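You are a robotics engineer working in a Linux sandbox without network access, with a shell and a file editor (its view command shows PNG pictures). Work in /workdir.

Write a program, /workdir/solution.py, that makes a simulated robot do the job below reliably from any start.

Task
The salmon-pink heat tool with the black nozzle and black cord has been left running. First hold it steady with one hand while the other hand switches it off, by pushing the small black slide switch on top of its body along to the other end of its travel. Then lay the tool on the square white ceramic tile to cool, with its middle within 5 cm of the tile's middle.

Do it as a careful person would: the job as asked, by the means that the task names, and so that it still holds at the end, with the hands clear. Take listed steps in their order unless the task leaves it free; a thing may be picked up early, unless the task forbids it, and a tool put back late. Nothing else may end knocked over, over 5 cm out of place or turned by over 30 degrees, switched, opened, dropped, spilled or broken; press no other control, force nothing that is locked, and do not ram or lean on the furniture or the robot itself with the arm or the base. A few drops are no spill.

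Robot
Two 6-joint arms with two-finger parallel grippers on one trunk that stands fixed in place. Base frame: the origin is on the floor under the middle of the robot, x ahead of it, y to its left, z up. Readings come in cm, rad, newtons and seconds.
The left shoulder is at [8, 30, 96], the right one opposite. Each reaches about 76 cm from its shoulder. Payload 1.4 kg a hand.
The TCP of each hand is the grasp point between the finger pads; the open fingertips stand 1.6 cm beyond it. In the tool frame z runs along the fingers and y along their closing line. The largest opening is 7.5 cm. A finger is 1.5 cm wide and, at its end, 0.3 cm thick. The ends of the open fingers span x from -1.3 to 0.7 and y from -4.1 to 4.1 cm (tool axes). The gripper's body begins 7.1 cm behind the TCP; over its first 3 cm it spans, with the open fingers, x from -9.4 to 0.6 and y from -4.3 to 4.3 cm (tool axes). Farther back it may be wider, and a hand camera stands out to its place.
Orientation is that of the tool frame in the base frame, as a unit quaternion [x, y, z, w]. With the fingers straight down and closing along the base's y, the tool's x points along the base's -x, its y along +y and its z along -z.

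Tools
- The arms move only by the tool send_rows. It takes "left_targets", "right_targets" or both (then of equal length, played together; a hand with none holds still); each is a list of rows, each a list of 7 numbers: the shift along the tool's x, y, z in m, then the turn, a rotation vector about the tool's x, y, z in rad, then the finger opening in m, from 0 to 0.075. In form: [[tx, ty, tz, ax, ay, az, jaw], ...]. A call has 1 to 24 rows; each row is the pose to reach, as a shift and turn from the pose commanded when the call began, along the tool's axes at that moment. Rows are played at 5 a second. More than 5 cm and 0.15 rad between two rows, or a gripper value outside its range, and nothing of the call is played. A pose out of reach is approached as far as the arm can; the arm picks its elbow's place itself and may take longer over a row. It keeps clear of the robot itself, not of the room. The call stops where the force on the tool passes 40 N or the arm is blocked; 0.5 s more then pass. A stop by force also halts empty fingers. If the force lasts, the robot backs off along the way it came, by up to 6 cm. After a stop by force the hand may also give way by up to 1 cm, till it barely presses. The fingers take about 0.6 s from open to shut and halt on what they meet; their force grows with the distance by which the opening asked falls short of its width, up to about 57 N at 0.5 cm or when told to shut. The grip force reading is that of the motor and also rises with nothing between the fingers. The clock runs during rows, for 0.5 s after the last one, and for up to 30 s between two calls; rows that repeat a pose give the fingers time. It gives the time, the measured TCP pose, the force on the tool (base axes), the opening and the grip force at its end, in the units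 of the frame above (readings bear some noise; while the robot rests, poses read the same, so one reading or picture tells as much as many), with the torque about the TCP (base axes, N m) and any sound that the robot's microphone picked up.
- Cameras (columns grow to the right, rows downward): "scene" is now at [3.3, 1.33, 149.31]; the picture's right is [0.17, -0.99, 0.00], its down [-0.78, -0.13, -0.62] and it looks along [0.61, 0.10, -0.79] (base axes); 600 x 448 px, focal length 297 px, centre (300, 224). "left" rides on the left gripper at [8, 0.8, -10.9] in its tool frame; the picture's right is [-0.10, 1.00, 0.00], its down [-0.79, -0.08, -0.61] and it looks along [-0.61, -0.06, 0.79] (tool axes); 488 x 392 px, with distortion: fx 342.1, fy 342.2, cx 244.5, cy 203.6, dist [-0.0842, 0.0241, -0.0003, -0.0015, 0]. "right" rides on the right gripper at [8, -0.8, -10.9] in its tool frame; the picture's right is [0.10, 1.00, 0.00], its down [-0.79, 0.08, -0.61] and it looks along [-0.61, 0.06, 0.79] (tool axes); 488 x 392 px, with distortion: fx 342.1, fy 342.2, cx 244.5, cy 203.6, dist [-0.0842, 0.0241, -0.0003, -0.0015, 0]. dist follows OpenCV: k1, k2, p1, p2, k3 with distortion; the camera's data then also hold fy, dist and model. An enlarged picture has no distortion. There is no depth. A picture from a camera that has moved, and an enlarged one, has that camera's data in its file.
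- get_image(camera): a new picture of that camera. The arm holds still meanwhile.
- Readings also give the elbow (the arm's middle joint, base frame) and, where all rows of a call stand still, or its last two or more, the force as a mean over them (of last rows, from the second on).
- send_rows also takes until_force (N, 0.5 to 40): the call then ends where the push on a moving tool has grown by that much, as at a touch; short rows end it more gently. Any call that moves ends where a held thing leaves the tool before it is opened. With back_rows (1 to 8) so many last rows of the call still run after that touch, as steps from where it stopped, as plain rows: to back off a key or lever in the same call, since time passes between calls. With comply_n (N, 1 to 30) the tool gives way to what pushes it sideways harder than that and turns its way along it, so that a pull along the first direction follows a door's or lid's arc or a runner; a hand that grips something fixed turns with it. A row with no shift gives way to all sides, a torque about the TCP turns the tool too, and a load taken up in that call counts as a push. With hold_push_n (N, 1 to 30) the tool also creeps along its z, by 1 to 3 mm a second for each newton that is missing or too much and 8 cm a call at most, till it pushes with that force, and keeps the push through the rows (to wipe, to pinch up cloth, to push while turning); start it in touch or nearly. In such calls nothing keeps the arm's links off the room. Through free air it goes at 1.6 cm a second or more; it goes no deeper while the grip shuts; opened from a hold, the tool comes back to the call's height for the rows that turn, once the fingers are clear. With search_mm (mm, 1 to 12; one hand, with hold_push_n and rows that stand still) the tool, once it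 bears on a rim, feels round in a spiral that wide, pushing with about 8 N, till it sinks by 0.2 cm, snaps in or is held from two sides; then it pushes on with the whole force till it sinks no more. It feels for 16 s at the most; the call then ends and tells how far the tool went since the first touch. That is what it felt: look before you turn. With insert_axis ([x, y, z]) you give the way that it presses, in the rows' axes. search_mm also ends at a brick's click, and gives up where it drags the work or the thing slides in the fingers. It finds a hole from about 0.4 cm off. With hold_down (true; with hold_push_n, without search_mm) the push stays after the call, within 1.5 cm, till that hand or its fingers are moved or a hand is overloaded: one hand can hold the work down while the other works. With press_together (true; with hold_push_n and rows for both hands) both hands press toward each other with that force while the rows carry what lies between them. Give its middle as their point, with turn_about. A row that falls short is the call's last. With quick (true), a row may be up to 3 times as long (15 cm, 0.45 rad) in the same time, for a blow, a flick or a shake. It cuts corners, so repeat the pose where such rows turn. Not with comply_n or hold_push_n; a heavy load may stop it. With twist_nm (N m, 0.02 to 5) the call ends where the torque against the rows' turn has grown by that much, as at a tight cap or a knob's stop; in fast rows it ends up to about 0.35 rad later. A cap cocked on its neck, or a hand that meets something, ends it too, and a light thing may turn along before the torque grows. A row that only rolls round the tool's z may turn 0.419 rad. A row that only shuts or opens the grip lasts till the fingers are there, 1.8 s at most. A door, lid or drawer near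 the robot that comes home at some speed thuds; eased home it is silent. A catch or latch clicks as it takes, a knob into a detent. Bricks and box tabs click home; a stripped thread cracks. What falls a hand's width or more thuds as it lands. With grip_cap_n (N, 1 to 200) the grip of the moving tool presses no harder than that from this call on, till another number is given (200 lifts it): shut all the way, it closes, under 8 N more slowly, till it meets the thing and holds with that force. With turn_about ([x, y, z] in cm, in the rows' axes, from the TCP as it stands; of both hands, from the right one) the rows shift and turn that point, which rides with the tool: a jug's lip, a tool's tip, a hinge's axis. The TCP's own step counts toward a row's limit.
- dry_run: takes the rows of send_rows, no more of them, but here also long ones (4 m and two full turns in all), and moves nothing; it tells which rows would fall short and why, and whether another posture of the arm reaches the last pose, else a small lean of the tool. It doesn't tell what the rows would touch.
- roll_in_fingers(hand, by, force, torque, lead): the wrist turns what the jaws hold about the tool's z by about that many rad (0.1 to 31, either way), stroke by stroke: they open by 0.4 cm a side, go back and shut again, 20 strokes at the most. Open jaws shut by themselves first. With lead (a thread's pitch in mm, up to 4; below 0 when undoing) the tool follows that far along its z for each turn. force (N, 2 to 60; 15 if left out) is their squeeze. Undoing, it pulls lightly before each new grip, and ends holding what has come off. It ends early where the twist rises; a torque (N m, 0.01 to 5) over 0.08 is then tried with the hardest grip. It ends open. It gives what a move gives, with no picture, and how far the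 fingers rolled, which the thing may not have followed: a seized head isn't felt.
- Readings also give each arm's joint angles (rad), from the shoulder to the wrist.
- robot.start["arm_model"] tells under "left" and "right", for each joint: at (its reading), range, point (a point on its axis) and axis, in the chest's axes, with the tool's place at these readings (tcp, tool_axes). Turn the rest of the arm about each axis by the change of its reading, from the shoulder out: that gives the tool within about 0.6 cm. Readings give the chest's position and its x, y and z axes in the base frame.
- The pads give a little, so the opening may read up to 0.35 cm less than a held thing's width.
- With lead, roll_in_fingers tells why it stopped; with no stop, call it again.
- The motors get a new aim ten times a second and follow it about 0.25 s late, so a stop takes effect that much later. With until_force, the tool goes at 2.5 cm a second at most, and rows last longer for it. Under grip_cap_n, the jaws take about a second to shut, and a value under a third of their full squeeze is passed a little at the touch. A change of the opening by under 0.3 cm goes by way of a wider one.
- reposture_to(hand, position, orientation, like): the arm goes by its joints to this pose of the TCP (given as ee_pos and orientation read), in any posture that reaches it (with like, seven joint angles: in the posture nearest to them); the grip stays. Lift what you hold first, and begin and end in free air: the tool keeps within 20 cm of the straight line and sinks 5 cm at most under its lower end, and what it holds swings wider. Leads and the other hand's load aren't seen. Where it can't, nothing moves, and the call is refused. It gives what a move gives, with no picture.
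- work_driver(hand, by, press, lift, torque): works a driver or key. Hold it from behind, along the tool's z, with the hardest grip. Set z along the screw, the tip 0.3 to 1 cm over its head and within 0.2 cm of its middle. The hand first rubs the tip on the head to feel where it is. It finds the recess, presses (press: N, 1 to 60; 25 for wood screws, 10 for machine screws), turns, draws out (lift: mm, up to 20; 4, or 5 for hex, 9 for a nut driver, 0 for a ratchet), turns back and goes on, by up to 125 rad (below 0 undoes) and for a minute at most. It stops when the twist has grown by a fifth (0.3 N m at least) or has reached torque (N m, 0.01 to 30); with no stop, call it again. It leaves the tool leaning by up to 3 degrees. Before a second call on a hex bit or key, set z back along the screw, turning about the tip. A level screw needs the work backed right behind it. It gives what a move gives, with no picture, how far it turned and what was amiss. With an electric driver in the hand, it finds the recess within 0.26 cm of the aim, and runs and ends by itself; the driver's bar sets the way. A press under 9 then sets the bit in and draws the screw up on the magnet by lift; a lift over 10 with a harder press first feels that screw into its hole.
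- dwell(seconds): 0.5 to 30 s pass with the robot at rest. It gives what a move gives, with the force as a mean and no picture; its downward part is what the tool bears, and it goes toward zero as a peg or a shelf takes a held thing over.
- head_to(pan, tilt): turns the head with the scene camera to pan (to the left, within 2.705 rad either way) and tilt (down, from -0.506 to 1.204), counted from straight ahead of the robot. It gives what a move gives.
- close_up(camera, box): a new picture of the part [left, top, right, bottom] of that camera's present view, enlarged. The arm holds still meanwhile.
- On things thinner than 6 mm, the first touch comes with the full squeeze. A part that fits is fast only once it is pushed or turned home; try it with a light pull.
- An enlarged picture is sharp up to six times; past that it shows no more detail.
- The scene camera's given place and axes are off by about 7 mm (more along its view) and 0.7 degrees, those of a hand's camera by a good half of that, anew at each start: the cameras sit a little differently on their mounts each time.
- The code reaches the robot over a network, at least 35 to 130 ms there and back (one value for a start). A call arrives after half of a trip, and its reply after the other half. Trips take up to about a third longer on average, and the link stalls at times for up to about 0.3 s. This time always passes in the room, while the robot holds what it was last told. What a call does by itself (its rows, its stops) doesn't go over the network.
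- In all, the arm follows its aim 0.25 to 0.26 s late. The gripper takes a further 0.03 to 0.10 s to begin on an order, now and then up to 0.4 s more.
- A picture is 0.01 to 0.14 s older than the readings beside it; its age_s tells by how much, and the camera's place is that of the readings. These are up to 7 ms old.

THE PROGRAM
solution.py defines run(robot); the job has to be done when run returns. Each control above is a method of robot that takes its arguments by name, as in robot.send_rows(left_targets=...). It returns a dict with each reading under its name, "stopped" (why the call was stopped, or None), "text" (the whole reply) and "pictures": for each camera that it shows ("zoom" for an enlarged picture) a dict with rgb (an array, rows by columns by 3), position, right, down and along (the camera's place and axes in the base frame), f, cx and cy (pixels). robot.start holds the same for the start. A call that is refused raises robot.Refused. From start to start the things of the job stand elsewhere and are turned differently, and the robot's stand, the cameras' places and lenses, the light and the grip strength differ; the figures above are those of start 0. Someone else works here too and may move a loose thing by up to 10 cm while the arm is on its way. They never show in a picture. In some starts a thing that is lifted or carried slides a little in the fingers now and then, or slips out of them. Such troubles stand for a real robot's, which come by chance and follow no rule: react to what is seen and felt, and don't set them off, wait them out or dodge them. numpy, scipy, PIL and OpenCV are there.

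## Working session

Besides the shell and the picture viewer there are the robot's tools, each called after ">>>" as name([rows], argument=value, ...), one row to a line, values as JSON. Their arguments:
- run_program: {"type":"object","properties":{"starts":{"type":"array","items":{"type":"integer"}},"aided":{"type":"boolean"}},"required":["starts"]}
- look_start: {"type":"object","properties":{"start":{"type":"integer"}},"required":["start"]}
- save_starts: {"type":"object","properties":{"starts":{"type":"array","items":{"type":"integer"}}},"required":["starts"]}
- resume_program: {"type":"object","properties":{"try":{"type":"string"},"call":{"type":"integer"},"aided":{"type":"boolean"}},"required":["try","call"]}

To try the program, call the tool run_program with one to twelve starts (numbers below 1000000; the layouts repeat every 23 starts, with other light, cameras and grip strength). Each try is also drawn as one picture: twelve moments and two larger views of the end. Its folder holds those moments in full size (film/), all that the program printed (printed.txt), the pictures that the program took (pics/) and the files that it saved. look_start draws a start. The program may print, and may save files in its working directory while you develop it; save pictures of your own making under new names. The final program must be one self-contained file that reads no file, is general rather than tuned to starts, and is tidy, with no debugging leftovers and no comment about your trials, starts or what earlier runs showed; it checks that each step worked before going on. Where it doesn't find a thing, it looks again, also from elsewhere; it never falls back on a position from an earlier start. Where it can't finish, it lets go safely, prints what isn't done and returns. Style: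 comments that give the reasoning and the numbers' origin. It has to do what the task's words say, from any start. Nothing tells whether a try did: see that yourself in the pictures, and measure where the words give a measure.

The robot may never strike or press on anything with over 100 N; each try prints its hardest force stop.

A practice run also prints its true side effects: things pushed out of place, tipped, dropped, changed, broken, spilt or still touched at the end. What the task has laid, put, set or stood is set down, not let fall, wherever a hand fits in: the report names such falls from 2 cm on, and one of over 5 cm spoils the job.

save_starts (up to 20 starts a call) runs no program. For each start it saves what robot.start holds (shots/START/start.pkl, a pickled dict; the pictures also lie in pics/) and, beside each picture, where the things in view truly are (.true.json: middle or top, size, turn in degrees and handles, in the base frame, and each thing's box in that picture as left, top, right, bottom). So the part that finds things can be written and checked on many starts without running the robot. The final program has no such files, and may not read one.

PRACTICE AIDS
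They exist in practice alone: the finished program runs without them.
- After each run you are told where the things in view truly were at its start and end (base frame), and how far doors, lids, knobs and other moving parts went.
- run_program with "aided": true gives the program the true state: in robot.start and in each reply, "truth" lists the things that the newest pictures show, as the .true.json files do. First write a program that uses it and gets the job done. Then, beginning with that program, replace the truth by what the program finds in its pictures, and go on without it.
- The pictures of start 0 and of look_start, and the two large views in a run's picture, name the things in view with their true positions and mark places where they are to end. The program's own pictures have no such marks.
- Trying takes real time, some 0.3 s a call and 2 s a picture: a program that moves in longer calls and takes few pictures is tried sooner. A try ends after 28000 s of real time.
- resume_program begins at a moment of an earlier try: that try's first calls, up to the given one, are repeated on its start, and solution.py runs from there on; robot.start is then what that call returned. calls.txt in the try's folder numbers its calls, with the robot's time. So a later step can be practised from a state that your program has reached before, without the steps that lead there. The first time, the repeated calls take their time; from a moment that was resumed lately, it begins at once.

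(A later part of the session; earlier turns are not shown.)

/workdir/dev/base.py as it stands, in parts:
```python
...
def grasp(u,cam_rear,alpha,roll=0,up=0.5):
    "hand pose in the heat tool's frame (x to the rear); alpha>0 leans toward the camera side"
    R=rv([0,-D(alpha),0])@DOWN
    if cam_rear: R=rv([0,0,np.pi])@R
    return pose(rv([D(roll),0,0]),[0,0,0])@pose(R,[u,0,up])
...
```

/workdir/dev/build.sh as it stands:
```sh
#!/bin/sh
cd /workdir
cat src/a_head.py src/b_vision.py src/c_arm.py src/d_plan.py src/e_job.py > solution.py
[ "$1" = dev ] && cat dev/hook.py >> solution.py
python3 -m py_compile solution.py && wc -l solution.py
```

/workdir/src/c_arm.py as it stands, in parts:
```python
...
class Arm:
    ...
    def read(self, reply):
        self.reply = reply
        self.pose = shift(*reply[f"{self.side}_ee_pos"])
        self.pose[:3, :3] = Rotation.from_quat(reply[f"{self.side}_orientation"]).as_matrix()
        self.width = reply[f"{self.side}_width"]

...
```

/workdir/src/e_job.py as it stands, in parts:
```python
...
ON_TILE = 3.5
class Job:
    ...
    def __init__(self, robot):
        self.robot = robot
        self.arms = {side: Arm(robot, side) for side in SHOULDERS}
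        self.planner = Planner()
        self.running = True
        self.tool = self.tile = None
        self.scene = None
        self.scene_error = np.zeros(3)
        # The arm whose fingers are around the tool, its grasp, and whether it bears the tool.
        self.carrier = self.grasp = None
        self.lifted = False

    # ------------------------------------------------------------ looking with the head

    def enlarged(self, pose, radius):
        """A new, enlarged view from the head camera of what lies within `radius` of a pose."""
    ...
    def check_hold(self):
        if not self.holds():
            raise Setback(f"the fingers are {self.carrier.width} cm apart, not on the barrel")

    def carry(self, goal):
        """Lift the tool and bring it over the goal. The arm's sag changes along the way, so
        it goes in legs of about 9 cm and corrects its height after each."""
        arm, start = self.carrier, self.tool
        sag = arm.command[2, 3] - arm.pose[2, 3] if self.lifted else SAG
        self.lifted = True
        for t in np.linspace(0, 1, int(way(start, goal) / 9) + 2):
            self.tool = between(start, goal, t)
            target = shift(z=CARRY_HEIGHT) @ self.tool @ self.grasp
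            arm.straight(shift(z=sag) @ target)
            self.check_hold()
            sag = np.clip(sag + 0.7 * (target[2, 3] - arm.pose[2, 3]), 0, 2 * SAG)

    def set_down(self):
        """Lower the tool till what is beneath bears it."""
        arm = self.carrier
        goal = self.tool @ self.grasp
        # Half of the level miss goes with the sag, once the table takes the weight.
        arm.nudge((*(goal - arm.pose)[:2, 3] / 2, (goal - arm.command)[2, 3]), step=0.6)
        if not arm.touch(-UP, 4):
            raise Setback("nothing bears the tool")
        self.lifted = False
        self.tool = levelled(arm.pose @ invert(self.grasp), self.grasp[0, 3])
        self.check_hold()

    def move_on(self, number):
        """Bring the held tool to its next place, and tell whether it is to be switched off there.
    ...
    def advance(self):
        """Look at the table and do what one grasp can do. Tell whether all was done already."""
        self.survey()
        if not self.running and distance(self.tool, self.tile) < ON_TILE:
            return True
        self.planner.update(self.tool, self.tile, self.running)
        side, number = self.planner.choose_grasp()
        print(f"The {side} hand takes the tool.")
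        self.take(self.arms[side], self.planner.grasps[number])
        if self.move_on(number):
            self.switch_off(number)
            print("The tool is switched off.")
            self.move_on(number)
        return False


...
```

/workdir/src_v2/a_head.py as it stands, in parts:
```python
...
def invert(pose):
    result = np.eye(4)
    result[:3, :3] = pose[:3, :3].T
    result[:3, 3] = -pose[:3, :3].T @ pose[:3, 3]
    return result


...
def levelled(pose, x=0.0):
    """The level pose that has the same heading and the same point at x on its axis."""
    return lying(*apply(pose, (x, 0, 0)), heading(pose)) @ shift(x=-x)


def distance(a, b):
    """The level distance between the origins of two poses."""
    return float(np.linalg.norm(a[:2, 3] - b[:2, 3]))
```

```bash
cd /workdir; grep -v "find_tile\|mount" runs/013_start16/debug.txt | cut -c1-190 | sed -n 20,140p
```

```text
35s straight left at[52.8 23.7 82. ] err[-0.6  0.4 -1.6] 2deg w4.77
37s straight left at[48.5 23.4 82.2] err[-0.4  0.2 -1.2] 2deg w4.77
37s carry ok (47.5,24.7,78.7 y-45 t0)
37s pic 22 ['zoom']  T[46.6, 25.5, 81.0] y-45.0 t2 sw0.9
40s straight left at[48.9 23.4 79.6] err[-0.1  0.2  0.6] 1deg w4.77
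41s straight left at[49.  23.4 79.5] err[-0.1  0.2  1.1] 1deg w4.77
41s set_down ok (47.5,24.8,79.3 y-45 t0)
41s move_on ok (47.5,24.8,79.3 y-45 t0)
42s straight left at[48.9 23.5 79.6] err[-0.   0.1  0.1] 0deg w4.77
42s peek before open
42s pic 26 ['zoom']  T[47.1, 25.4, 78.5] y-44.0 t3 sw0.9
43s peek after open
43s pic 28 ['zoom']  T[47.2, 25.4, 78.5] y-44.0 t2 sw0.9
46s straight left at[47.9 23.8 86.3] err[-0.4 -0.2 -0.7] 1deg w7.46
51s clear_hands ok (47.5,24.8,79.3 y-45 t0)
52s pic 33 ['scene']  T[47.2, 25.4, 78.5] y-44.0 t2 sw0.9
52s pic 34 ['zoom']  T[47.2, 25.4, 78.5] y-44.0 t2 sw0.9
52s locate_tool (47.7,25.0,78.5 y-44 t1) mm0.007
52s find_switch (1.08, -3)
52s pic 35 ['zoom']  T[47.2, 25.4, 78.5] y-44.0 t2 sw0.9
52s survey ok (47.8,25.0,78.4 y-44 t0)
52s choose_grasp left[N x6 l10 r-10]
61s pic 38 ['left']  T[47.2, 25.4, 78.5] y-44.0 t2 sw0.9
61s locate_tool (47.8,24.8,78.4 y-44 t1) mm0.004
63s straight left at[51.8 22.  82.8] err[-0.1  0.1  0.3] 0deg w7.46
63s pic 40 ['left']  T[47.2, 25.4, 78.5] y-44.0 t2 sw0.9
65s straight left at[52.3 20.8 79.6] err[0.3 0.1 0.7] 1deg w7.46
66s straight left at[51.9 20.8 78.6] err[0.1 0.2 0.4] 1deg w7.46
67s straight left at[52.  20.6 78.8] err[0.1 0.1 0.3] 1deg w7.46
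69s take ok (47.6,24.8,78.4 y-44 t0)
69s pic 45 ['zoom']  T[47.2, 25.4, 78.5] y-44.0 t2 sw0.9
69s choose_place ('(47.6,21.8,78.4 y-29 t0)', True)
73s straight left at[52.1 20.7 82. ] err[ 0.1  0.  -1.3] 0deg w4.86
75s straight left at[53.1 19.2 82.6] err[ 0.2  0.2 -0.5] 1deg w4.86
75s carry ok (47.6,21.8,78.4 y-29 t0)
75s pic 48 ['zoom']  T[47.4, 22.6, 82.1] y-29.0 t1 sw0.9
78s straight left at[53.2 19.  79. ] err[0.4 0.1 0.1] 1deg w4.86
79s straight left at[53.2 19.  78.9] err[0.4 0.1 0.6] 1deg w4.86
79s set_down ok (48.0,21.8,78.4 y-29 t0)
79s move_on ok (48.0,21.8,78.4 y-29 t0)
80s straight left at[53.3 18.9 78.8] err[0.4 0.1 1.6] 1deg w4.86
83s pic 53 ['right']  T[47.5, 22.4, 78.4] y-29.0 t1 sw0.9
84s pic 55 ['right']  T[47.5, 22.4, 78.4] y-29.0 t1 sw0.9
86s choose_push <b75 l50 s105>
95s pic 60 ['right']  T[47.6, 22.4, 78.4] y-29.0 t1 sw0.9
95s locate_tool (46.7,24.6,81.1 y-28 t1) mm0.003
97s 61 send_rows None ['right hand out of reach, approached as far as the arm can: row 5 (row 5: the arm would meet the other arm; short by 1.2 cm and 0.0 rad)']
97s straight SETBACK the right arm stopped: out of reach
97s switch_off SETBACK the right arm stopped: out of reach
98s straight right at[41.7 16.9 87.8] err[-0.4  0.3 -1.2] 1deg w0.0
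111s straight left at[53.4 19.  78.9] err[0.1 0.1 0.1] 0deg w4.86
111s peek before open
111s pic 69 ['zoom']  T[47.6, 22.4, 78.4] y-29.0 t1 sw0.9
112s peek after open
112s pic 71 ['zoom']  T[47.6, 22.4, 78.4] y-30.0 t0 sw0.9
114s straight left at[52.6 20.5 85.1] err[-0.3 -0.  -1. ] 1deg w7.46
119s clear_hands ok (48.0,21.8,78.4 y-29 t0)
120s pic 76 ['scene']  T[47.6, 22.4, 78.4] y-30.0 t0 sw0.9
120s pic 77 ['zoom']  T[47.6, 22.4, 78.4] y-30.0 t0 sw0.9
120s locate_tool (48.0,21.7,78.5 y-30 t1) mm0.010
120s find_switch (1.04, 1)
120s pic 78 ['zoom']  T[47.6, 22.4, 78.4] y-30.0 t0 sw0.9
120s survey ok (48.1,21.7,78.4 y-30 t0)
120s choose_grasp left[N x6 l15 r-20]
128s pic 81 ['left']  T[47.6, 22.4, 78.4] y-30.0 t0 sw0.9
128s locate_tool (48.2,21.9,78.5 y-30 t1) mm0.005
130s straight left at[53.5 20.8 83.2] err[0.2 0.2 0.5] 1deg w7.46
130s pic 83 ['left']  T[47.6, 22.4, 78.4] y-30.0 t0 sw0.9
131s straight left at[53.7 19.2 80.1] err[0.3 0.1 0.8] 1deg w7.46
132s straight left at[53.4 19.1 79.2] err[0.3 0.1 0.7] 1deg w7.46
134s take ok (48.1,21.9,78.5 y-30 t0)
134s pic 87 ['zoom']  T[47.6, 22.4, 78.4] y-30.0 t0 sw0.9
134s choose_place ('None', True)
134s move_on ok (48.1,21.9,78.5 y-30 t0)
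137s straight left at[53.4 19.1 79.1] err[0.3 0.1 1.8] 1deg w4.9
138s choose_push <b75 l50 s75>
146s pic 93 ['right']  T[47.6, 22.4, 78.4] y-30.0 t0 sw0.9
146s locate_tool (46.9,24.6,81.2 y-28 t2) mm0.007
148s 94 send_rows None ['right hand out of reach, approached as far as the arm can: row 3 (row 3: the arm would meet the other arm; short by 1.0 cm and 0.0 rad)']
148s straight SETBACK the right arm stopped: out of reach
148s switch_off SETBACK the right arm stopped: out of reach
149s straight right at[41.8 16.7 87.7] err[-0.2 -0.  -1.3] 2deg w0.0
160s straight left at[53.4 19.1 79.2] err[-0.   0.   0.1] 0deg w4.9
160s peek before open
160s pic 101 ['zoom']  T[47.6, 22.3, 78.4] y-29.0 t0 sw0.9
162s peek after open
162s pic 103 ['zoom']  T[47.6, 22.3, 78.4] y-30.0 t0 sw0.9
164s straight left at[53.7 21.5 85.8] err[-0.  -0.3 -0.3] 0deg w7.49
169s clear_hands ok (48.1,21.9,78.5 y-30 t0)
170s pic 108 ['scene']  T[47.6, 22.3, 78.4] y-30.0 t0 sw0.9
170s pic 109 ['zoom']  T[47.6, 22.3, 78.4] y-30.0 t0 sw0.9
170s locate_tool (48.1,21.8,78.5 y-30 t1) mm0.009
170s find_switch (1.04, 1)
170s pic 110 ['zoom']  T[47.6, 22.3, 78.4] y-30.0 t0 sw0.9
170s survey ok (48.2,21.8,78.4 y-30 t0)
170s choose_grasp left[N x6 l15 r-10]
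178s pic 113 ['left']  T[47.6, 22.3, 78.4] y-30.0 t0 sw0.9
178s locate_tool (48.3,21.6,78.5 y-30 t1) mm0.006
180s straight left at[52.8 19.8 83. ] err[-0.1  0.2  0.5] 1deg w7.49
180s pic 115 ['left']  T[47.6, 22.3, 78.4] y-30.0 t0 sw0.9
181s straight left at[53.3 19.  79.5] err[0.1 0.1 0.5] 1deg w7.49
182s straight left at[53.4 18.9 79.1] err[0.2 0.2 0.6] 1deg w7.49
184s take ok (48.0,21.7,78.5 y-30 t0)
184s pic 119 ['zoom']  T[47.6, 22.3, 78.4] y-30.0 t0 sw0.9
184s choose_place ('None', True)
184s move_on ok (48.0,21.7,78.5 y-30 t0)
187s straight left at[53.4 18.8 79. ] err[0.2 0.1 1.7] 1deg w4.86
189s choose_push <b75 l60 s105>
199s pic 126 ['right']  T[47.6, 22.3, 78.4] y-30.0 t0 sw0.9
199s locate_tool (46.5,24.1,81.3 y-30 t2) mm0.005
201s straight right at[43.3 21.3 87.7] err[ 0.  -0.3 -0.1] 1deg w0.0
201s pic 128 ['right']  T[47.6, 22.3, 78.4] y-30.0 t0 sw0.9
201s locate_tool (46.2,24.2,81.2 y-30 t2) mm0.006
201s find_switch (1.04, 6)
203s straight right at[44.3 23.7 86.2] err[ 0.1 -0.2 -0. ] 1deg w0.0
205s straight right at[44.3 23.8 84.5] err[-0.1 -0.2  0.1] 1deg w0.0
206s straight right at[44.5 24.2 84.3] err[0.1 0.  0.5] 1deg w0.0
206s pic 132 ['right']  T[47.6, 22.3, 78.4] y-30.0 t0 sw0.9
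206s land_fingertips (46.1,24.6,80.7 y-29 t0) tip[-0.35 -0.07  2.38]
207s straight right at[44.7 24.  84.3] err[-0.2  0.1  0.5] 1deg w0.0
208s straight right at[44.8 24.  84.2] err[-0.5  0.3  0.4] 1deg w0.0
```

```bash
cd /workdir; grep "pic" runs/013_start13/debug.txt | cut -c1-120 | sed -n 1,14p; sed -n 15,26p runs/013_start13/calls.txt | cut -c1-200; grep -v "find_tile\|mount" runs/013_start16/debug.txt | cut -c1-190 | sed -n 141,200p
```

```text
12s pic 6 ['scene']  T[62.7, 8.2, 78.4] y-178.0 t0
12s pic 7 ['zoom']  T[62.7, 8.2, 78.4] y-178.0 t0 sw0.9
12s pic 8 ['zoom']  T[62.7, 8.2, 78.4] y-178.0 t0 sw0.9
18s pic 10 ['right']  T[62.7, 8.2, 78.4] y-178.0 t0 sw0.9
23s pic 13 ['right']  T[62.7, 8.2, 78.4] y-178.0 t0 sw0.9
25s pic 15 ['right']  T[62.7, 8.2, 78.4] y-178.0 t0 sw0.9
28s pic 19 ['zoom']  T[62.8, 8.2, 78.4] y-179.0 t0 sw0.9
48s pic 29 ['scene']  T[60.8, 7.2, 78.4] y-154.0 t0 sw0.9
48s pic 30 ['zoom']  T[60.8, 7.2, 78.4] y-154.0 t0 sw0.9
48s pic 31 ['zoom']  T[60.8, 7.2, 78.4] y-154.0 t0 sw0.9
58s pic 35 ['right']  T[60.8, 7.2, 78.4] y-154.0 t0 sw0.9
60s pic 37 ['right']  T[60.8, 7.2, 78.4] y-154.0 t0 sw0.9
64s pic 41 ['zoom']  T[60.8, 7.3, 78.4] y-155.0 t0 sw0.9
67s pic 43 ['left']  T[61.0, 7.4, 78.4] y-155.0 t0 sw0.9
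15 24.8 s get_image
16 26.2 s send_rows
17 27.1 s send_rows
18 28.5 s send_rows
19 28.5 s close_up
20 32.4 s send_rows
21 36.3 s send_rows
22 37.3 s send_rows
23 39.0 s send_rows
24 41.0 s send_rows
25 42.1 s send_rows
26 45.9 s send_rows
209s straight right at[45.3 24.  84.3] err[-0.5  0.5  0.4] 1deg w0.0
210s straight right at[45.5 23.9 84.2] err[-0.7  0.7  0.4] 2deg w0.0
211s straight right at[45.6 23.9 84.3] err[-1.   1.   0.5] 2deg w0.0
212s straight right at[45.6 23.8 84.2] err[-1.3  1.3  0.4] 3deg w0.0
213s straight right at[45.7 23.8 84.2] err[-1.6  1.6  0.4] 3deg w0.0
214s straight right at[45.8 23.8 84.2] err[-2.   1.9  0.4] 4deg w0.0
215s straight right at[45.8 23.7 84.2] err[-2.3  2.2  0.4] 5deg w0.0
216s 142 send_rows None ['heard: click']
216s straight right at[46.8 23.1 84.3] err[-1.7  1.9  0.5] 4deg w0.0
217s straight right at[46.8 23.1 84.3] err[-2.   2.1  0.5] 4deg w0.0
219s straight right at[46.6 23.3 84.4] err[-0.2  0.3  0.1] 0deg w0.0
220s straight right at[46.  23.  85.5] err[ 0.1 -0.1 -1.8] 1deg w0.0
222s straight right at[42.8 21.6 85.8] err[-0.1 -0.1 -1.9] 2deg w0.0
222s pic 147 ['right']  T[48.0, 22.1, 78.4] y-30.0 t0 sw-0.0
222s locate_tool (46.5,23.9,81.4 y-29 t1) mm0.005
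222s find_switch (1.84, 7)
224s straight right at[41.1 15.8 86. ] err[-0.3 -0.1 -1.7] 2deg w0.0
236s switch_off ok (48.0,21.7,78.5 y-30 t0)
236s pic 154 ['zoom']  T[48.0, 22.1, 78.4] y-30.0 t0 sw-0.0
236s choose_place ('None', False)
236s move_on ok (48.0,21.7,78.5 y-30 t0)
238s straight left at[53.9 18.7 79.1] err[0.1 0.  0.1] 0deg w4.86
238s peek before open
238s pic 156 ['zoom']  T[48.0, 22.1, 78.4] y-30.0 t0 sw-0.0
240s peek after open
240s pic 158 ['zoom']  T[48.0, 22.1, 78.4] y-30.0 t0 sw0.0
242s straight left at[53.2 20.2 85.3] err[-0.2 -0.1 -1.1] 1deg w7.49
247s clear_hands ok (48.0,21.7,78.5 y-30 t0)
248s pic 163 ['scene']  T[48.0, 22.1, 78.4] y-30.0 t0 sw0.0
248s pic 164 ['zoom']  T[48.0, 22.1, 78.4] y-30.0 t0 sw0.0
248s locate_tool (48.7,21.3,78.4 y-30 t1) mm0.007
248s find_switch (1.96, 1)
248s pic 165 ['zoom']  T[48.0, 22.1, 78.4] y-30.0 t0 sw0.0
248s survey ok (48.7,21.3,78.4 y-30 t0)
248s choose_grasp left[N x-2 l50 r0]
256s pic 169 ['left']  T[48.0, 22.1, 78.4] y-30.0 t0 sw0.0
256s locate_tool (48.1,21.7,79.6 y-31 t3) mm0.020
258s straight left at[45.6 23.1 83.3] err[-0.4  0.1  0. ] 0deg w7.49
258s pic 171 ['left']  T[48.0, 22.1, 78.4] y-30.0 t0 sw0.0
259s straight left at[46.5 22.6 79.5] err[-0.3  0.1  0.1] 0deg w7.49
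261s take ok (48.1,21.7,79.1 y-31 t0)
261s pic 174 ['zoom']  T[48.0, 22.1, 78.4] y-30.0 t0 sw0.0
261s choose_place ('(67.0,3.0,79.1 y-30 t0)', False)
264s straight left at[45.3 22.7 81.7] err[-1.6  0.3 -2. ] 4deg w4.77
266s straight left at[51.8 16.7 82.6] err[-1.3  0.5 -1.4] 3deg w4.77
268s straight left at[58.  10.7 82. ] err[-1.4  0.7 -1.6] 3deg w4.77
270s straight left at[64.4  4.6 82. ] err[-1.2  0.8 -1.7] 4deg w4.77
270s carry ok (67.0,3.0,79.1 y-30 t0)
270s pic 179 ['zoom']  T[65.7, 4.4, 80.5] y-29.0 t4 sw-0.0
273s straight left at[66.2  3.6 80.4] err[-0.1  0.3  1.1] 0deg w4.77
274s straight left at[66.4  3.5 80.3] err[0.2 0.2 1.5] 1deg w4.77
274s set_down ok (67.7,2.8,80.1 y-30 t0)
274s move_on ok (67.7,2.8,80.1 y-30 t0)
275s straight left at[66.5  3.6 80.5] err[0.1 0.1 0.1] 0deg w4.77
275s peek before open
275s pic 183 ['zoom']  T[67.8, 3.3, 79.1] y-29.0 t1 sw0.0
277s peek after open
277s pic 185 ['zoom']  T[67.7, 3.3, 79.2] y-29.0 t1 sw0.0
279s straight left at[65.4  4.2 86.3] err[-0.1  0.1 -1.5] 1deg w7.46
286s clear_hands ok (67.7,2.8,80.1 y-30 t0)
```

View /workdir/runs/013_start13/film.png

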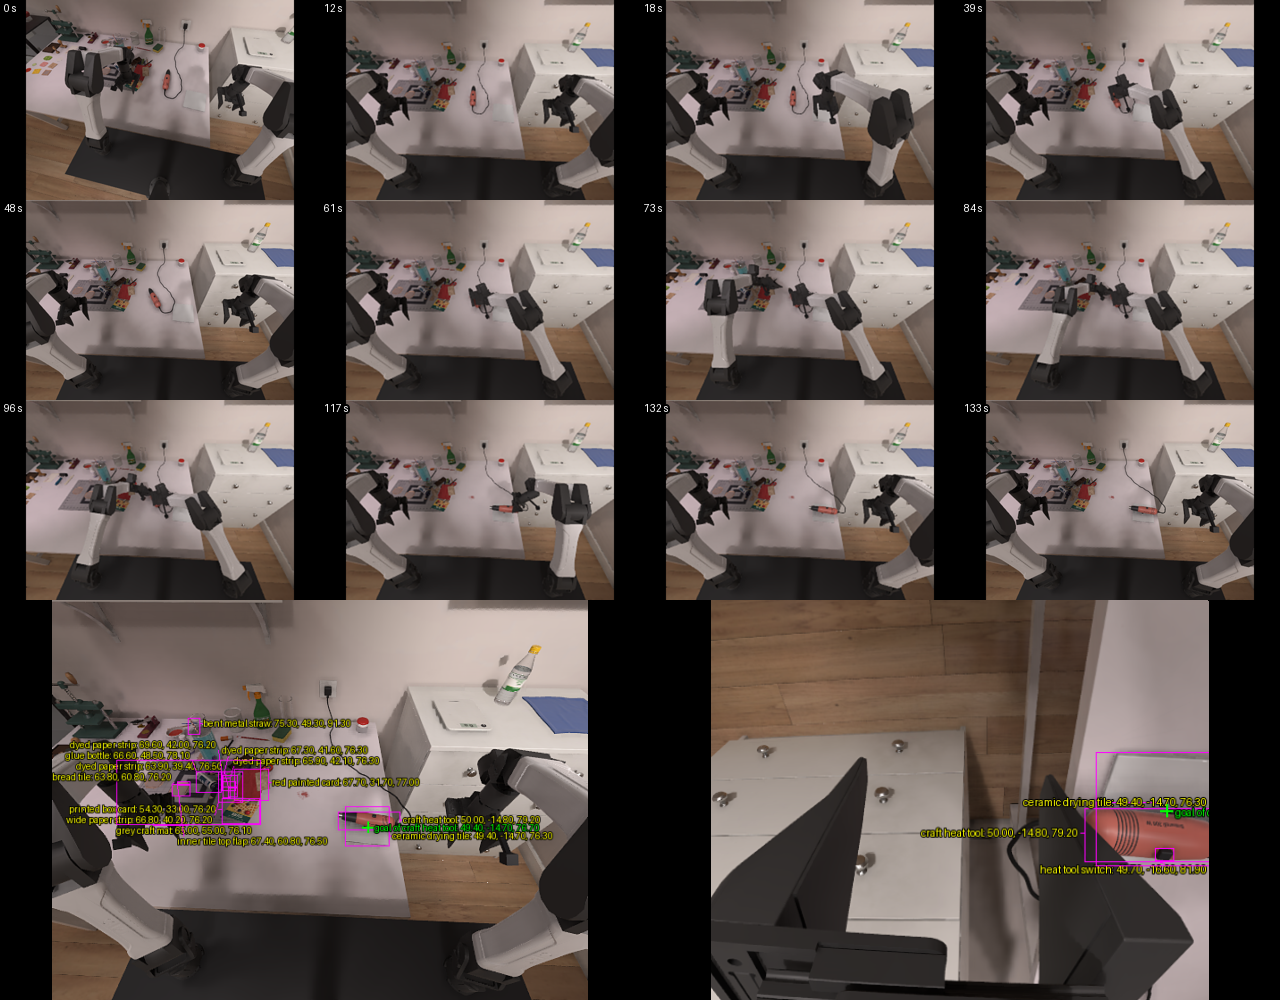

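```bash
cd /workdir; python3 - <<'EOF'
p='src/e_job.py'; s=open(p).read()
s=s.replace('''        self.lifted = False

    # ------------------------------------------------------------ looking with the head''','''        self.lifted = False
        # Whether the tool got to where it lies by being set down, not by slipping.
        self.laid = False

    # ------------------------------------------------------------ looking with the head''')
s=s.replace('''        self.lifted = True
        for t in''','''        self.lifted, self.laid = True, False
        for t in''')
s=s.replace('''        self.tool = levelled(arm.pose @ invert(self.grasp), self.grasp[0, 3])
        self.check_hold()
''','''        self.tool = levelled(arm.pose @ invert(self.grasp), self.grasp[0, 3])
        self.check_hold()
        self.laid = True
''')
s=s.replace("if not self.running and distance(self.tool, self.tile) < ON_TILE:","if self.laid and not self.running and distance(self.tool, self.tile) < ON_TILE:")
open(p,'w').write(s)
EOF
dev/build.sh dev
```

```text
1329 solution.py
```

>>> run_program(starts=[23,8,20,40], aided=true)

```text
start 23: the program ran to its end; ended at 150 s after 115 calls; force stops 0; side effects: none; picture: runs/014_start23/film.png
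truly, at the start (base frame, cm): craft heat tool middle [63.8, 14.6, 78.5], turned 82.0 degrees; drying tile top [62.1, -8.9, 76.7], turned 38.0 degrees; printed box card middle [64.3, 38.0, 76.2], turned -108.0 degrees; pale paper offcut middle [68.2, 33.8, 76.0], its own corners [[68.1, 35.6, 76.0], [67.3, 32.6, 76.0], [68.4, 32.1, 76.0], [68.9, 34.8, 76.0]], 100% lying open; ceramic drying tile middle [62.1, -8.9, 76.3], turned 38.0 degrees; red painted card middle [77.7, 36.7, 77.0], turned -4.0 degrees; dyed paper sheet middle [79.4, 32.3, 76.8], its own corners [[73.8, 33.5, 76.5], [75.5, 28.4, 76.0], [85.0, 31.2, 77.2], [83.1, 36.1, 77.5]], 100% lying open
truly, at the end (base frame, cm): craft heat tool middle [61.8, -8.9, 79.2], turned 108.0 degrees; heat tool switch middle [61.3, -7.2, 81.9], slid to 0.0 (shut 0.0, open 0.9); drying tile top [62.1, -8.9, 76.7], turned 38.0 degrees; printed box card middle [64.3, 38.0, 76.2], turned -108.0 degrees; ceramic drying tile middle [62.1, -8.9, 76.3], turned 38.0 degrees
truly, parts that move: heat tool switch slides from 0 (shut) to 9 (open) mm: 9 at the start, -0 to 9 on the way, 0 at the end
The left hand takes the tool.
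The tool is switched off.
Done: the heat tool is off and lies on the tile.

start 8: the program ran to its end; ended at 124 s after 89 calls; force stops 0; side effects: none; picture: runs/014_start8/film.png
truly, at the start (base frame, cm): craft heat tool middle [57.2, 8.0, 78.4], turned 77.0 degrees; drying tile top [51.7, -16.0, 76.7], turned -123.0 degrees; ceramic drying tile middle [51.7, -16.0, 76.3], turned -123.0 degrees; printed box card middle [59.3, 33.0, 76.2], turned -108.0 degrees; pale paper offcut middle [63.2, 28.8, 76.0], its own corners [[63.2, 30.7, 76.0], [62.3, 27.6, 76.0], [63.3, 27.2, 76.0], [63.9, 29.8, 76.0]], 100% lying open; kraft paper offcut middle [64.0, 29.0, 76.0], its own corners [[63.4, 30.8, 76.0], [62.9, 27.5, 76.0], [64.8, 27.1, 76.0], [65.1, 30.6, 76.0]], 100% lying open; white paper sliver middle [64.4, 31.1, 76.2], its own corners [[63.7, 31.5, 76.3], [63.4, 31.2, 76.3], [65.2, 30.5, 76.2], [65.3, 31.0, 76.2]], 100% lying open; kraft paper offcut middle [64.4, 32.5, 76.2], its own corners [[63.5, 33.3, 76.2], [63.7, 32.5, 76.2], [65.2, 31.1, 76.2], [65.2, 32.9, 76.2]], 100% lying open; dyed paper strip middle [68.9, 39.4, 76.5], its own corners [[65.6, 37.4, 76.7], [66.6, 35.9, 76.9], [72.3, 41.5, 76.2], [72.3, 41.5, 76.2]], 100% lying open; red painted card middle [72.7, 31.7, 77.0], turned -4.0 degrees; dyed paper strip middle [70.9, 42.1, 76.3], its own corners [[65.6, 40.4, 76.2], [66.2, 39.2, 76.3], [76.1, 43.5, 76.4], [75.7, 45.1, 76.3]], 100% lying open; wide paper strip middle [71.8, 40.2, 76.2], its own corners [[63.6, 43.1, 76.2], [63.1, 40.0, 76.2], [80.3, 37.4, 76.2], [80.2, 40.4, 76.2]], 100% lying open; dyed paper sheet middle [74.4, 27.3, 77.0], its own corners [[68.8, 28.5, 76.7], [70.5, 23.4, 76.1], [80.0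, 26.2, 77.5], [78.1, 31.1, 77.7]], 100% lying open; dyed paper strip middle [72.3, 41.6, 76.3], its own corners [[74.0, 44.9, 76.2], [69.2, 39.3, 76.5], [70.4, 38.1, 76.5], [75.4, 44.0, 76.2]], 100% lying open; dyed paper strip middle [74.6, 42.0, 76.2], its own corners [[76.7, 46.1, 76.2], [71.1, 38.9, 76.2], [72.6, 37.8, 76.2], [78.0, 45.2, 76.2]], 100% lying open; grey craft mat middle [70.0, 55.0, 76.1], turned -90.0 degrees
truly, at the end (base frame, cm): craft heat tool middle [52.2, -16.2, 79.2], turned 90.0 degrees; heat tool switch middle [52.2, -14.4, 81.9], slid to 0.0 (shut 0.0, open 0.9); drying tile top [51.7, -16.0, 76.7], turned -123.0 degrees; ceramic drying tile middle [51.7, -16.0, 76.3], turned -123.0 degrees; printed box card middle [59.3, 33.0, 76.2], turned -108.0 degrees; dyed paper strip middle [68.9, 39.4, 76.5], its own corners [[65.6, 37.4, 76.7], [66.6, 35.9, 76.9], [72.3, 41.5, 76.2], [72.3, 41.5, 76.2]], 100% lying open; dyed paper strip middle [70.9, 42.1, 76.3], its own corners [[65.6, 40.4, 76.2], [66.2, 39.2, 76.3], [76.1, 43.5, 76.4], [75.7, 45.1, 76.3]], 100% lying open
truly, parts that move: inner tile right flap turns from 180 (shut) to 0 (open) degrees: 28.1 at the start, 28.1 to 28.1 on the way, 28.1 at the end; heat tool switch slides from 0 (shut) to 9 (open) mm: 9 at the start, -0 to 9 on the way, 0 at the end; inner tile bottom flap turns from 180 (shut) to 0 (open) degrees: 12.1 at the start, 12.1 to 12.1 on the way, 12.1 at the end
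The left hand takes the tool.
The tool is switched off.
Done: the heat tool is off and lies on the tile.

start 20: the program ran to its end; ended at 175 s after 132 calls; force stops 0; side effects: none; picture: runs/014_start20/film.png
truly, at the start (base frame, cm): craft heat tool middle [54.7, 14.8, 78.4], turned 58.0 degrees; drying tile top [56.6, -15.1, 76.7], turned 92.0 degrees; printed box card middle [59.3, 33.0, 76.2], turned -108.0 degrees; ceramic drying tile middle [56.6, -15.1, 76.3], turned 92.0 degrees; pale paper offcut middle [63.2, 28.8, 76.0], its own corners [[63.2, 30.7, 76.0], [62.3, 27.6, 76.0], [63.3, 27.2, 76.0], [63.9, 29.8, 76.0]], 100% lying open; kraft paper offcut middle [64.0, 29.0, 76.0], its own corners [[63.4, 30.8, 76.0], [62.9, 27.5, 76.0], [64.8, 27.1, 76.0], [65.1, 30.6, 76.0]], 100% lying open; white paper sliver middle [64.4, 31.1, 76.2], its own corners [[63.7, 31.5, 76.3], [63.4, 31.2, 76.3], [65.2, 30.5, 76.2], [65.3, 31.0, 76.2]], 100% lying open; kraft paper offcut middle [64.4, 32.5, 76.2], its own corners [[63.5, 33.3, 76.2], [63.7, 32.5, 76.2], [65.2, 31.1, 76.2], [65.2, 32.9, 76.2]], 100% lying open; dyed paper strip middle [68.9, 39.4, 76.5], its own corners [[65.6, 37.4, 76.7], [66.6, 35.9, 76.9], [72.3, 41.5, 76.2], [72.3, 41.5, 76.2]], 100% lying open; red painted card middle [72.7, 31.7, 77.0], turned -4.0 degrees; dyed paper strip middle [70.9, 42.1, 76.3], its own corners [[65.6, 40.4, 76.2], [66.2, 39.2, 76.3], [76.1, 43.5, 76.4], [75.7, 45.1, 76.3]], 100% lying open; wide paper strip middle [71.8, 40.2, 76.2], its own corners [[63.6, 43.1, 76.2], [63.1, 40.0, 76.2], [80.3, 37.4, 76.2], [80.2, 40.4, 76.2]], 100% lying open; dyed paper strip middle [72.3, 41.6, 76.3], its own corners [[74.0, 44.9,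 76.2], [69.2, 39.3, 76.5], [70.4, 38.1, 76.5], [75.4, 44.0, 76.2]], 100% lying open; dyed paper sheet middle [74.4, 27.3, 77.0], its own corners [[68.9, 28.5, 76.5], [70.5, 23.4, 76.5], [80.0, 26.2, 77.6], [78.2, 31.1, 77.5]], 100% lying open; dyed paper strip middle [74.6, 42.0, 76.2], its own corners [[76.7, 46.1, 76.2], [71.1, 38.9, 76.2], [72.6, 37.8, 76.2], [78.0, 45.2, 76.2]], 100% lying open; grey craft mat middle [70.0, 55.0, 76.1], turned -90.0 degrees
truly, at the end (base frame, cm): craft heat tool middle [56.0, -14.1, 79.2], turned 82.0 degrees; heat tool switch middle [56.2, -12.3, 81.9], slid to -0.0 (shut 0.0, open 0.9); drying tile top [56.6, -15.1, 76.7], turned 92.0 degrees; printed box card middle [59.3, 33.0, 76.2], turned -108.0 degrees; ceramic drying tile middle [56.6, -15.1, 76.3], turned 92.0 degrees; pale paper offcut middle [63.2, 28.8, 76.0], its own corners [[63.2, 30.7, 76.0], [62.3, 27.6, 76.0], [63.3, 27.2, 76.0], [63.9, 29.8, 76.0]], 100% lying open; kraft paper offcut middle [64.0, 29.0, 76.0], its own corners [[63.4, 30.8, 76.0], [62.9, 27.5, 76.0], [64.8, 27.1, 76.0], [65.1, 30.6, 76.0]], 100% lying open; dyed paper strip middle [68.9, 39.4, 76.5], its own corners [[65.6, 37.4, 76.7], [66.6, 35.9, 76.9], [72.3, 41.5, 76.2], [72.3, 41.5, 76.2]], 100% lying open; inner tile bottom flap middle [65.2, 60.9, 76.3], turned to 12.1 degrees (shut 180.0, open 0.0); dyed paper strip middle [70.9, 42.1, 76.3], its own corners [[65.6, 40.4, 76.2], [66.2, 39.2, 76.3], [76.1, 43.5, 76.4], [75.7, 45.1, 76.3]], 100% lying open
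truly, parts that move: inner tile right flap turns from 180 (shut) to 0 (open) degrees: 28.1 at the start, 28.1 to 28.1 on the way, 28.1 at the end; inner tile bottom flap turns from 180 (shut) to 0 (open) degrees: 12.1 at the start, 12.1 to 12.1 on the way, 12.1 at the end; heat tool switch slides from 0 (shut) to 9 (open) mm: 9 at the start, -0 to 9 on the way, -0 at the end
The left hand takes the tool.
The tool is switched off.
The right hand takes the tool.
The right hand takes the tool.
Done: the heat tool is off and lies on the tile.

start 40: the program ran to its end; ended at 99 s after 69 calls; force stops 0; side effects: none; picture: runs/014_start40/film.png
truly, at the start (base frame, cm): craft heat tool middle [54.0, 11.8, 78.4], turned 83.0 degrees; drying tile top [44.8, -16.8, 76.7], turned -155.0 degrees; ceramic drying tile middle [44.8, -16.8, 76.3], turned -155.0 degrees; printed box card middle [54.3, 33.0, 76.2], turned -108.0 degrees; pale paper offcut middle [58.2, 28.8, 76.0], its own corners [[58.1, 30.7, 76.0], [57.3, 27.6, 76.0], [58.4, 27.2, 76.0], [58.9, 29.8, 76.0]], 100% lying open; kraft paper offcut middle [59.0, 29.0, 76.0], its own corners [[58.3, 30.8, 76.0], [57.9, 27.5, 76.0], [59.8, 27.1, 76.0], [60.0, 30.6, 76.0]], 100% lying open; white paper sliver middle [59.4, 31.0, 76.2], its own corners [[58.6, 31.5, 76.2], [58.4, 31.2, 76.2], [60.2, 30.5, 76.2], [60.3, 31.0, 76.2]], 100% lying open; kraft paper offcut middle [59.4, 32.5, 76.2], its own corners [[58.5, 33.3, 76.2], [58.7, 32.5, 76.2], [60.2, 31.1, 76.2], [60.2, 32.9, 76.2]], 100% lying open; dyed paper strip middle [63.7, 39.5, 76.6], its own corners [[60.4, 37.6, 77.0], [61.4, 36.1, 77.3], [67.1, 41.6, 76.3], [67.1, 41.6, 76.3]], 100% lying open; red painted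 card middle [67.7, 31.7, 77.0], turned -4.0 degrees; wide paper strip middle [66.8, 40.2, 76.2], its own corners [[58.6, 43.1, 76.2], [58.1, 40.0, 76.2], [75.3, 37.4, 76.2], [75.2, 40.4, 76.2]], 100% lying open; dyed paper sheet middle [69.4, 27.3, 76.9], its own corners [[63.8, 28.5, 76.6], [65.5, 23.4, 76.0], [75.0, 26.1, 77.2], [73.1, 31.0, 77.9]], 100% lying open; dyed paper strip middle [67.2, 41.7, 76.3], its own corners [[69.0, 45.0, 76.2], [64.1, 39.5, 76.6], [65.3, 38.3, 76.6], [70.4, 44.0, 76.2]], 100% lying open; dyed paper strip middle [69.6, 42.0, 76.2], its own corners [[71.8, 46.1, 76.2], [66.1, 38.9, 76.2], [67.6, 37.8, 76.2], [73.0, 45.2, 76.2]], 100% lying open; grey craft mat middle [65.0, 55.0, 76.1], turned -90.0 degrees; inner tile right flap middle [63.8, 57.4, 76.5], turned to 28.1 degrees (shut 180.0, open 0.0)
truly, at the end (base frame, cm): craft heat tool middle [44.4, -17.2, 79.2], turned 92.0 degrees; heat tool switch middle [44.4, -15.4, 81.9], slid to 0.0 (shut 0.0, open 0.9); drying tile top [44.8, -16.8, 76.7], turned -155.0 degrees; ceramic drying tile middle [44.8, -16.8, 76.3], turned -155.0 degrees; printed box card middle [54.3, 33.0, 76.2], turned -108.0 degrees; dyed paper strip middle [63.7, 39.6, 76.4], its own corners [[60.4, 37.7, 76.7], [61.4, 36.1, 76.9], [67.2, 41.6, 76.2], [67.2, 41.6, 76.2]], 100% lying open; dyed paper strip middle [65.8, 42.3, 76.3], its own corners [[60.5, 40.9, 76.2], [61.0, 39.7, 76.3], [71.0, 43.4, 76.3], [70.8, 45.0, 76.3]], 100% lying open; glue bottle middle [66.6, 48.5, 78.1], turned 143.0 degrees; grey craft mat middle [65.0, 55.0, 76.1], turned -90.0 degrees; wide paper strip middle [66.8, 40.2, 76.2], its own corners [[58.6, 43.1, 76.2], [58.1, 40.0, 76.2], [75.3, 37.4, 76.2], [75.2, 40.4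, 76.2]], 100% lying open; dyed paper strip middle [67.2, 41.7, 76.3], its own corners [[69.0, 45.0, 76.2], [64.1, 39.4, 76.4], [65.3, 38.3, 76.5], [70.4, 44.0, 76.2]], 100% lying open; bread tile middle [63.8, 60.8, 76.2], turned -91.0 degrees; red painted card middle [67.7, 31.7, 77.0], turned -4.0 degrees; dyed paper strip middle [69.6, 42.0, 76.2], its own corners [[71.7, 46.1, 76.2], [66.1, 38.9, 76.2], [67.6, 37.8, 76.2], [73.0, 45.2, 76.2]], 100% lying open; bent metal straw middle [75.3, 49.3, 91.3], turned -70.0 degrees
truly, parts that move: inner tile right flap turns from 180 (shut) to 0 (open) degrees: 28.1 at the start, 28.1 to 28.1 on the way, 28.1 at the end; heat tool switch slides from 0 (shut) to 9 (open) mm: 9 at the start, -0 to 9 on the way, 0 at the end; inner tile bottom flap turns from 180 (shut) to 0 (open) degrees: 12.2 at the start, 12.2 to 12.2 on the way, 12.2 at the end
The left hand takes the tool.
The tool is switched off.
Done: the heat tool is off and lies on the tile.
```

```bash
cd /workdir; cat > dev/show.sh <<'EOF'
#!/bin/sh
# brief log of a run folder
grep -v "straight \|^[0-9]*s pic\|find_tile\|mount\|peek\|clear_hands\|move_on ok\|carry ok" $1/debug.txt | cut -c1-150
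EOF
chmod +x dev/show.sh; sed -n '/choose_push/,/switch_off/p' runs/014_start23/debug.txt | cut -c1-150; echo; dev/show.sh runs/014_start20
```

```text
47s choose_push <b-45 l40 s-90>
52s pic 33 ['right']  T[58.7, 11.3, 78.4] y82.0 t1 sw0.9
52s locate_tool (59.0,10.6,76.8 y83 t-2) mm0.009
54s straight right at[56.   8.  84.4] err[-0.5 -0.1  0.1] 1deg w0.0
54s pic 35 ['right']  T[58.7, 11.3, 78.4] y82.0 t1 sw0.9
54s locate_tool (59.2,10.8,77.1 y82 t-3) mm0.006
54s find_switch (1.08, 2)
56s straight right at[58.4  9.2 82.8] err[-0.   0.1  0.6] 1deg w0.0
57s straight right at[58.4  9.1 82.3] err[-0.1  0.2  0.6] 1deg w0.0
58s straight right at[58.6  9.2 81.1] err[0.3 0.3 1.4] 1deg w0.0
60s straight right at[58.8  9.3 81.1] err[0.4 0.4 1.9] 2deg w0.0
60s pic 40 ['right']  T[58.8, 11.3, 78.4] y82.0 t1 sw0.9
61s straight right at[58.8  9.3 81.3] err[0.1 0.  0.2] 0deg w0.0
62s straight right at[58.6  9.1 82.6] err[-0.3 -0.1 -1.5] 1deg w0.0
64s straight right at[57.8  8.8 81.5] err[ 0.  -0.1 -0.8] 1deg w0.0
64s straight right at[57.5  8.8 81.5] err[-0.2 -0.3 -1.6] 2deg w0.0
66s straight right at[57.7  8.9 82.4] err[-0.3 -0.3 -1.5] 2deg w0.0
67s straight right at[58.   9.2 82.4] err[ 0.1 -0.1  0.6] 0deg w0.0
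68s straight right at[58.1  9.3 82.3] err[0.3 0.  1. ] 0deg w0.0
68s pic 48 ['right']  T[58.8, 11.3, 78.4] y82.0 t1 sw0.9
70s straight right at[58.2  9.3 82.4] err[ 0. -0.  0.] 0deg w0.0
71s straight right at[58.   9.1 83.8] err[-0.2 -0.2 -1.5] 1deg w0.0
72s straight right at[56.3  8.7 81.3] err[-0.3 -0.3 -1.1] 1deg w0.0
74s straight right at[56.5  8.9 82. ] err[-0.3 -0.3 -1.4] 1deg w0.0
75s straight right at[56.5  9.  82.2] err[-0.3 -0.4 -1.5] 1deg w0.0
76s straight right at[56.9  9.3 82.5] err[ 0.2 -0.   0.7] 0deg w0.0
77s straight right at[57.   9.4 82.4] err[0.2 0.  1.1] 1deg w0.0
77s pic 56 ['right']  T[58.9, 11.3, 78.4] y82.0 t1 sw0.9
78s straight right at[57.   9.3 82.4] err[ 0.  -0.1  0. ] 0deg w0.0
80s straight right at[56.8  9.2 83.8] err[-0.3 -0.2 -1.5] 1deg w0.0
80s land_fingertips None
81s straight right at[56.4  8.4 83.7] err[-0.2  0.1 -0.9] 1deg w0.0
81s pic 60 ['right']  T[58.9, 11.2, 78.4] y82.0 t1 sw0.9
81s locate_tool (59.4,10.8,77.2 y83 t-2) mm0.006
81s find_switch (1.08, 1)
83s straight right at[58.5  9.1 82.9] err[-0.   0.   0.5] 1deg w0.0
84s straight right at[58.5  9.  82.5] err[-0.  -0.   0.6] 0deg w0.0
86s straight right at[58.8  9.1 81.1] err[0.2 0.1 1.2] 1deg w0.0
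87s straight right at[58.9  9.2 81.1] err[0.4 0.2 1.7] 1deg w0.0
87s pic 65 ['right']  T[58.9, 11.3, 78.4] y82.0 t1 sw0.9
88s straight right at[58.9  9.2 81.2] err[0.  0.  0.1] 0deg w0.0
90s straight right at[58.6  9.  82.6] err[-0.3 -0.2 -1.5] 1deg w0.0
91s straight right at[57.6  8.7 81.3] err[-0.2 -0.4 -1.1] 1deg w0.0
92s straight right at[57.6  9.1 82. ] err[-0.3 -0.3 -1.4] 1deg w0.0
93s straight right at[57.7  9.1 82.4] err[-0.4 -0.2 -1.5] 1deg w0.0
95s straight right at[58.2  9.4 82.7] err[0.1 0.  0.9] 0deg w0.0
96s straight right at[58.2  9.4 82.4] err[0.2 0.1 1.1] 1deg w0.0
97s straight right at[58.2  9.4 81.8] err[0.1 0.  1. ] 1deg w0.0
98s straight right at[58.1  9.4 81.3] err[0.1 0.  1. ] 1deg w0.0
99s straight right at[58.2  9.4 81.1] err[0.2 0.  1.3] 1deg w0.0
100s straight right at[58.3  9.5 81.1] err[0.3 0.2 1.8] 2deg w0.0
100s pic 77 ['right']  T[59.0, 11.3, 78.4] y82.0 t1 sw0.9
100s land_fingertips (59.1,11.2,77.4 y83 t0) tip[-0.49 -0.09  2.38]
101s straight right at[58.6  9.8 81.1] err[ 0.6 -0.   1.8] 2deg w0.0
102s straight right at[58.8 10.1 81.1] err[ 0.9 -0.3  1.8] 2deg w0.0
103s straight right at[58.8 10.5 81.2] err[ 1.  -0.4  1.8] 2deg w0.0
104s straight right at[58.8 10.6 81.2] err[ 1.2 -0.8  1.8] 2deg w0.0
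105s straight right at[58.8 10.7 81.2] err[ 1.3 -1.2  1.8] 2deg w0.0
106s straight right at[58.8 11.1 81.2] err[ 1.4 -1.4  1.8] 3deg w0.0
107s 84 send_rows None ['heard: click']
107s straight right at[58.9 11.8 81.2] err[ 1.6 -1.1  1.8] 3deg w0.0
108s straight right at[59.  11.9 81.2] err[ 1.6 -1.3  1.8] 3deg w0.0
109s straight right at[59.2 11.8 81.2] err[ 0.2 -0.1  0. ] 0deg w0.0
111s straight right at[59.  11.3 83.4] err[ 0.   0.2 -0.8] 0deg w0.0
112s straight right at[56.5  8.2 83.2] err[-0.3 -0.1 -1.4] 2deg w0.0
112s pic 89 ['right']  T[59.3, 11.8, 78.4] y82.0 t0 sw-0.0
112s locate_tool (59.8,11.4,77.1 y83 t-2) mm0.006
112s find_switch (1.92, -1)
115s straight right at[53.   6.5 89.6] err[ 0.2  0.  -0.6] 0deg w0.0
122s switch_off ok (58.2,11.1,78.4 y82 t0)

11s locate_tool (53.6,15.8,78.0 y58 t0) mm0.016
11s find_switch (1.0, 0)
11s survey ok (53.3,15.7,78.4 y58 t0)
11s choose_grasp left[N x6 l-15 r-20]
20s locate_tool (54.6,14.4,77.9 y56 t3) mm0.009
26s take ok (54.6,14.7,78.0 y56 t0)
26s choose_place ('(51.6,11.7,78.0 y56 t0)', True)
36s set_down ok (51.8,11.8,78.0 y55 t0)
42s choose_push <b15 l40 s-105>
46s locate_tool (51.8,12.2,79.0 y56 t1) mm0.002
48s locate_tool (51.9,12.1,78.9 y56 t1) mm0.003
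48s find_switch (1.04, 3)
54s land_fingertips (52.0,12.0,78.8 y57 t0) tip[-0.23 -0.05  2.39]
58s 42 send_rows None ['heard: click']
64s locate_tool (52.4,12.0,79.0 y57 t1) mm0.009
64s find_switch (1.92, 2)
73s switch_off ok (51.8,11.8,78.0 y55 t0)
73s choose_place ('(55.6,-14.4,79.1 y80 t0)', False)
87s set_down ok (56.1,-14.7,80.0 y80 t0)
100s locate_tool (57.2,-14.4,78.1 y82 t-1) mm0.020
100s find_switch (1.92, 1)
100s survey ok (57.0,-14.3,78.4 y82 t0)
100s choose_grasp right[N x2 l15 r-10]
108s locate_tool (56.3,-13.8,79.2 y80 t1) mm0.017
114s take ok (56.2,-13.9,79.2 y80 t0)
114s choose_place ('(31.3,-16.4,79.1 y60 t0)', False)
129s set_down ok (31.7,-16.2,78.4 y59 t0)
139s locate_tool (33.0,-15.5,78.0 y38 t-0) mm0.012
139s find_switch (1.92, 3)
139s survey ok (32.8,-15.4,78.4 y38 t0)
139s choose_grasp right[N x2 l30 r0]
145s locate_tool (32.9,-15.4,78.5 y36 t1) mm0.012
150s take ok (32.9,-15.5,78.5 y36 t0)
150s choose_place ('(55.8,-14.2,79.1 y80 t0)', False)
162s set_down ok (55.9,-14.1,79.6 y80 t0)
174s locate_tool (56.0,-13.9,78.1 y82 t-1) mm0.016
174s find_switch (1.92, 2)
174s survey ok (55.3,-13.7,79.1 y82 t0)
```

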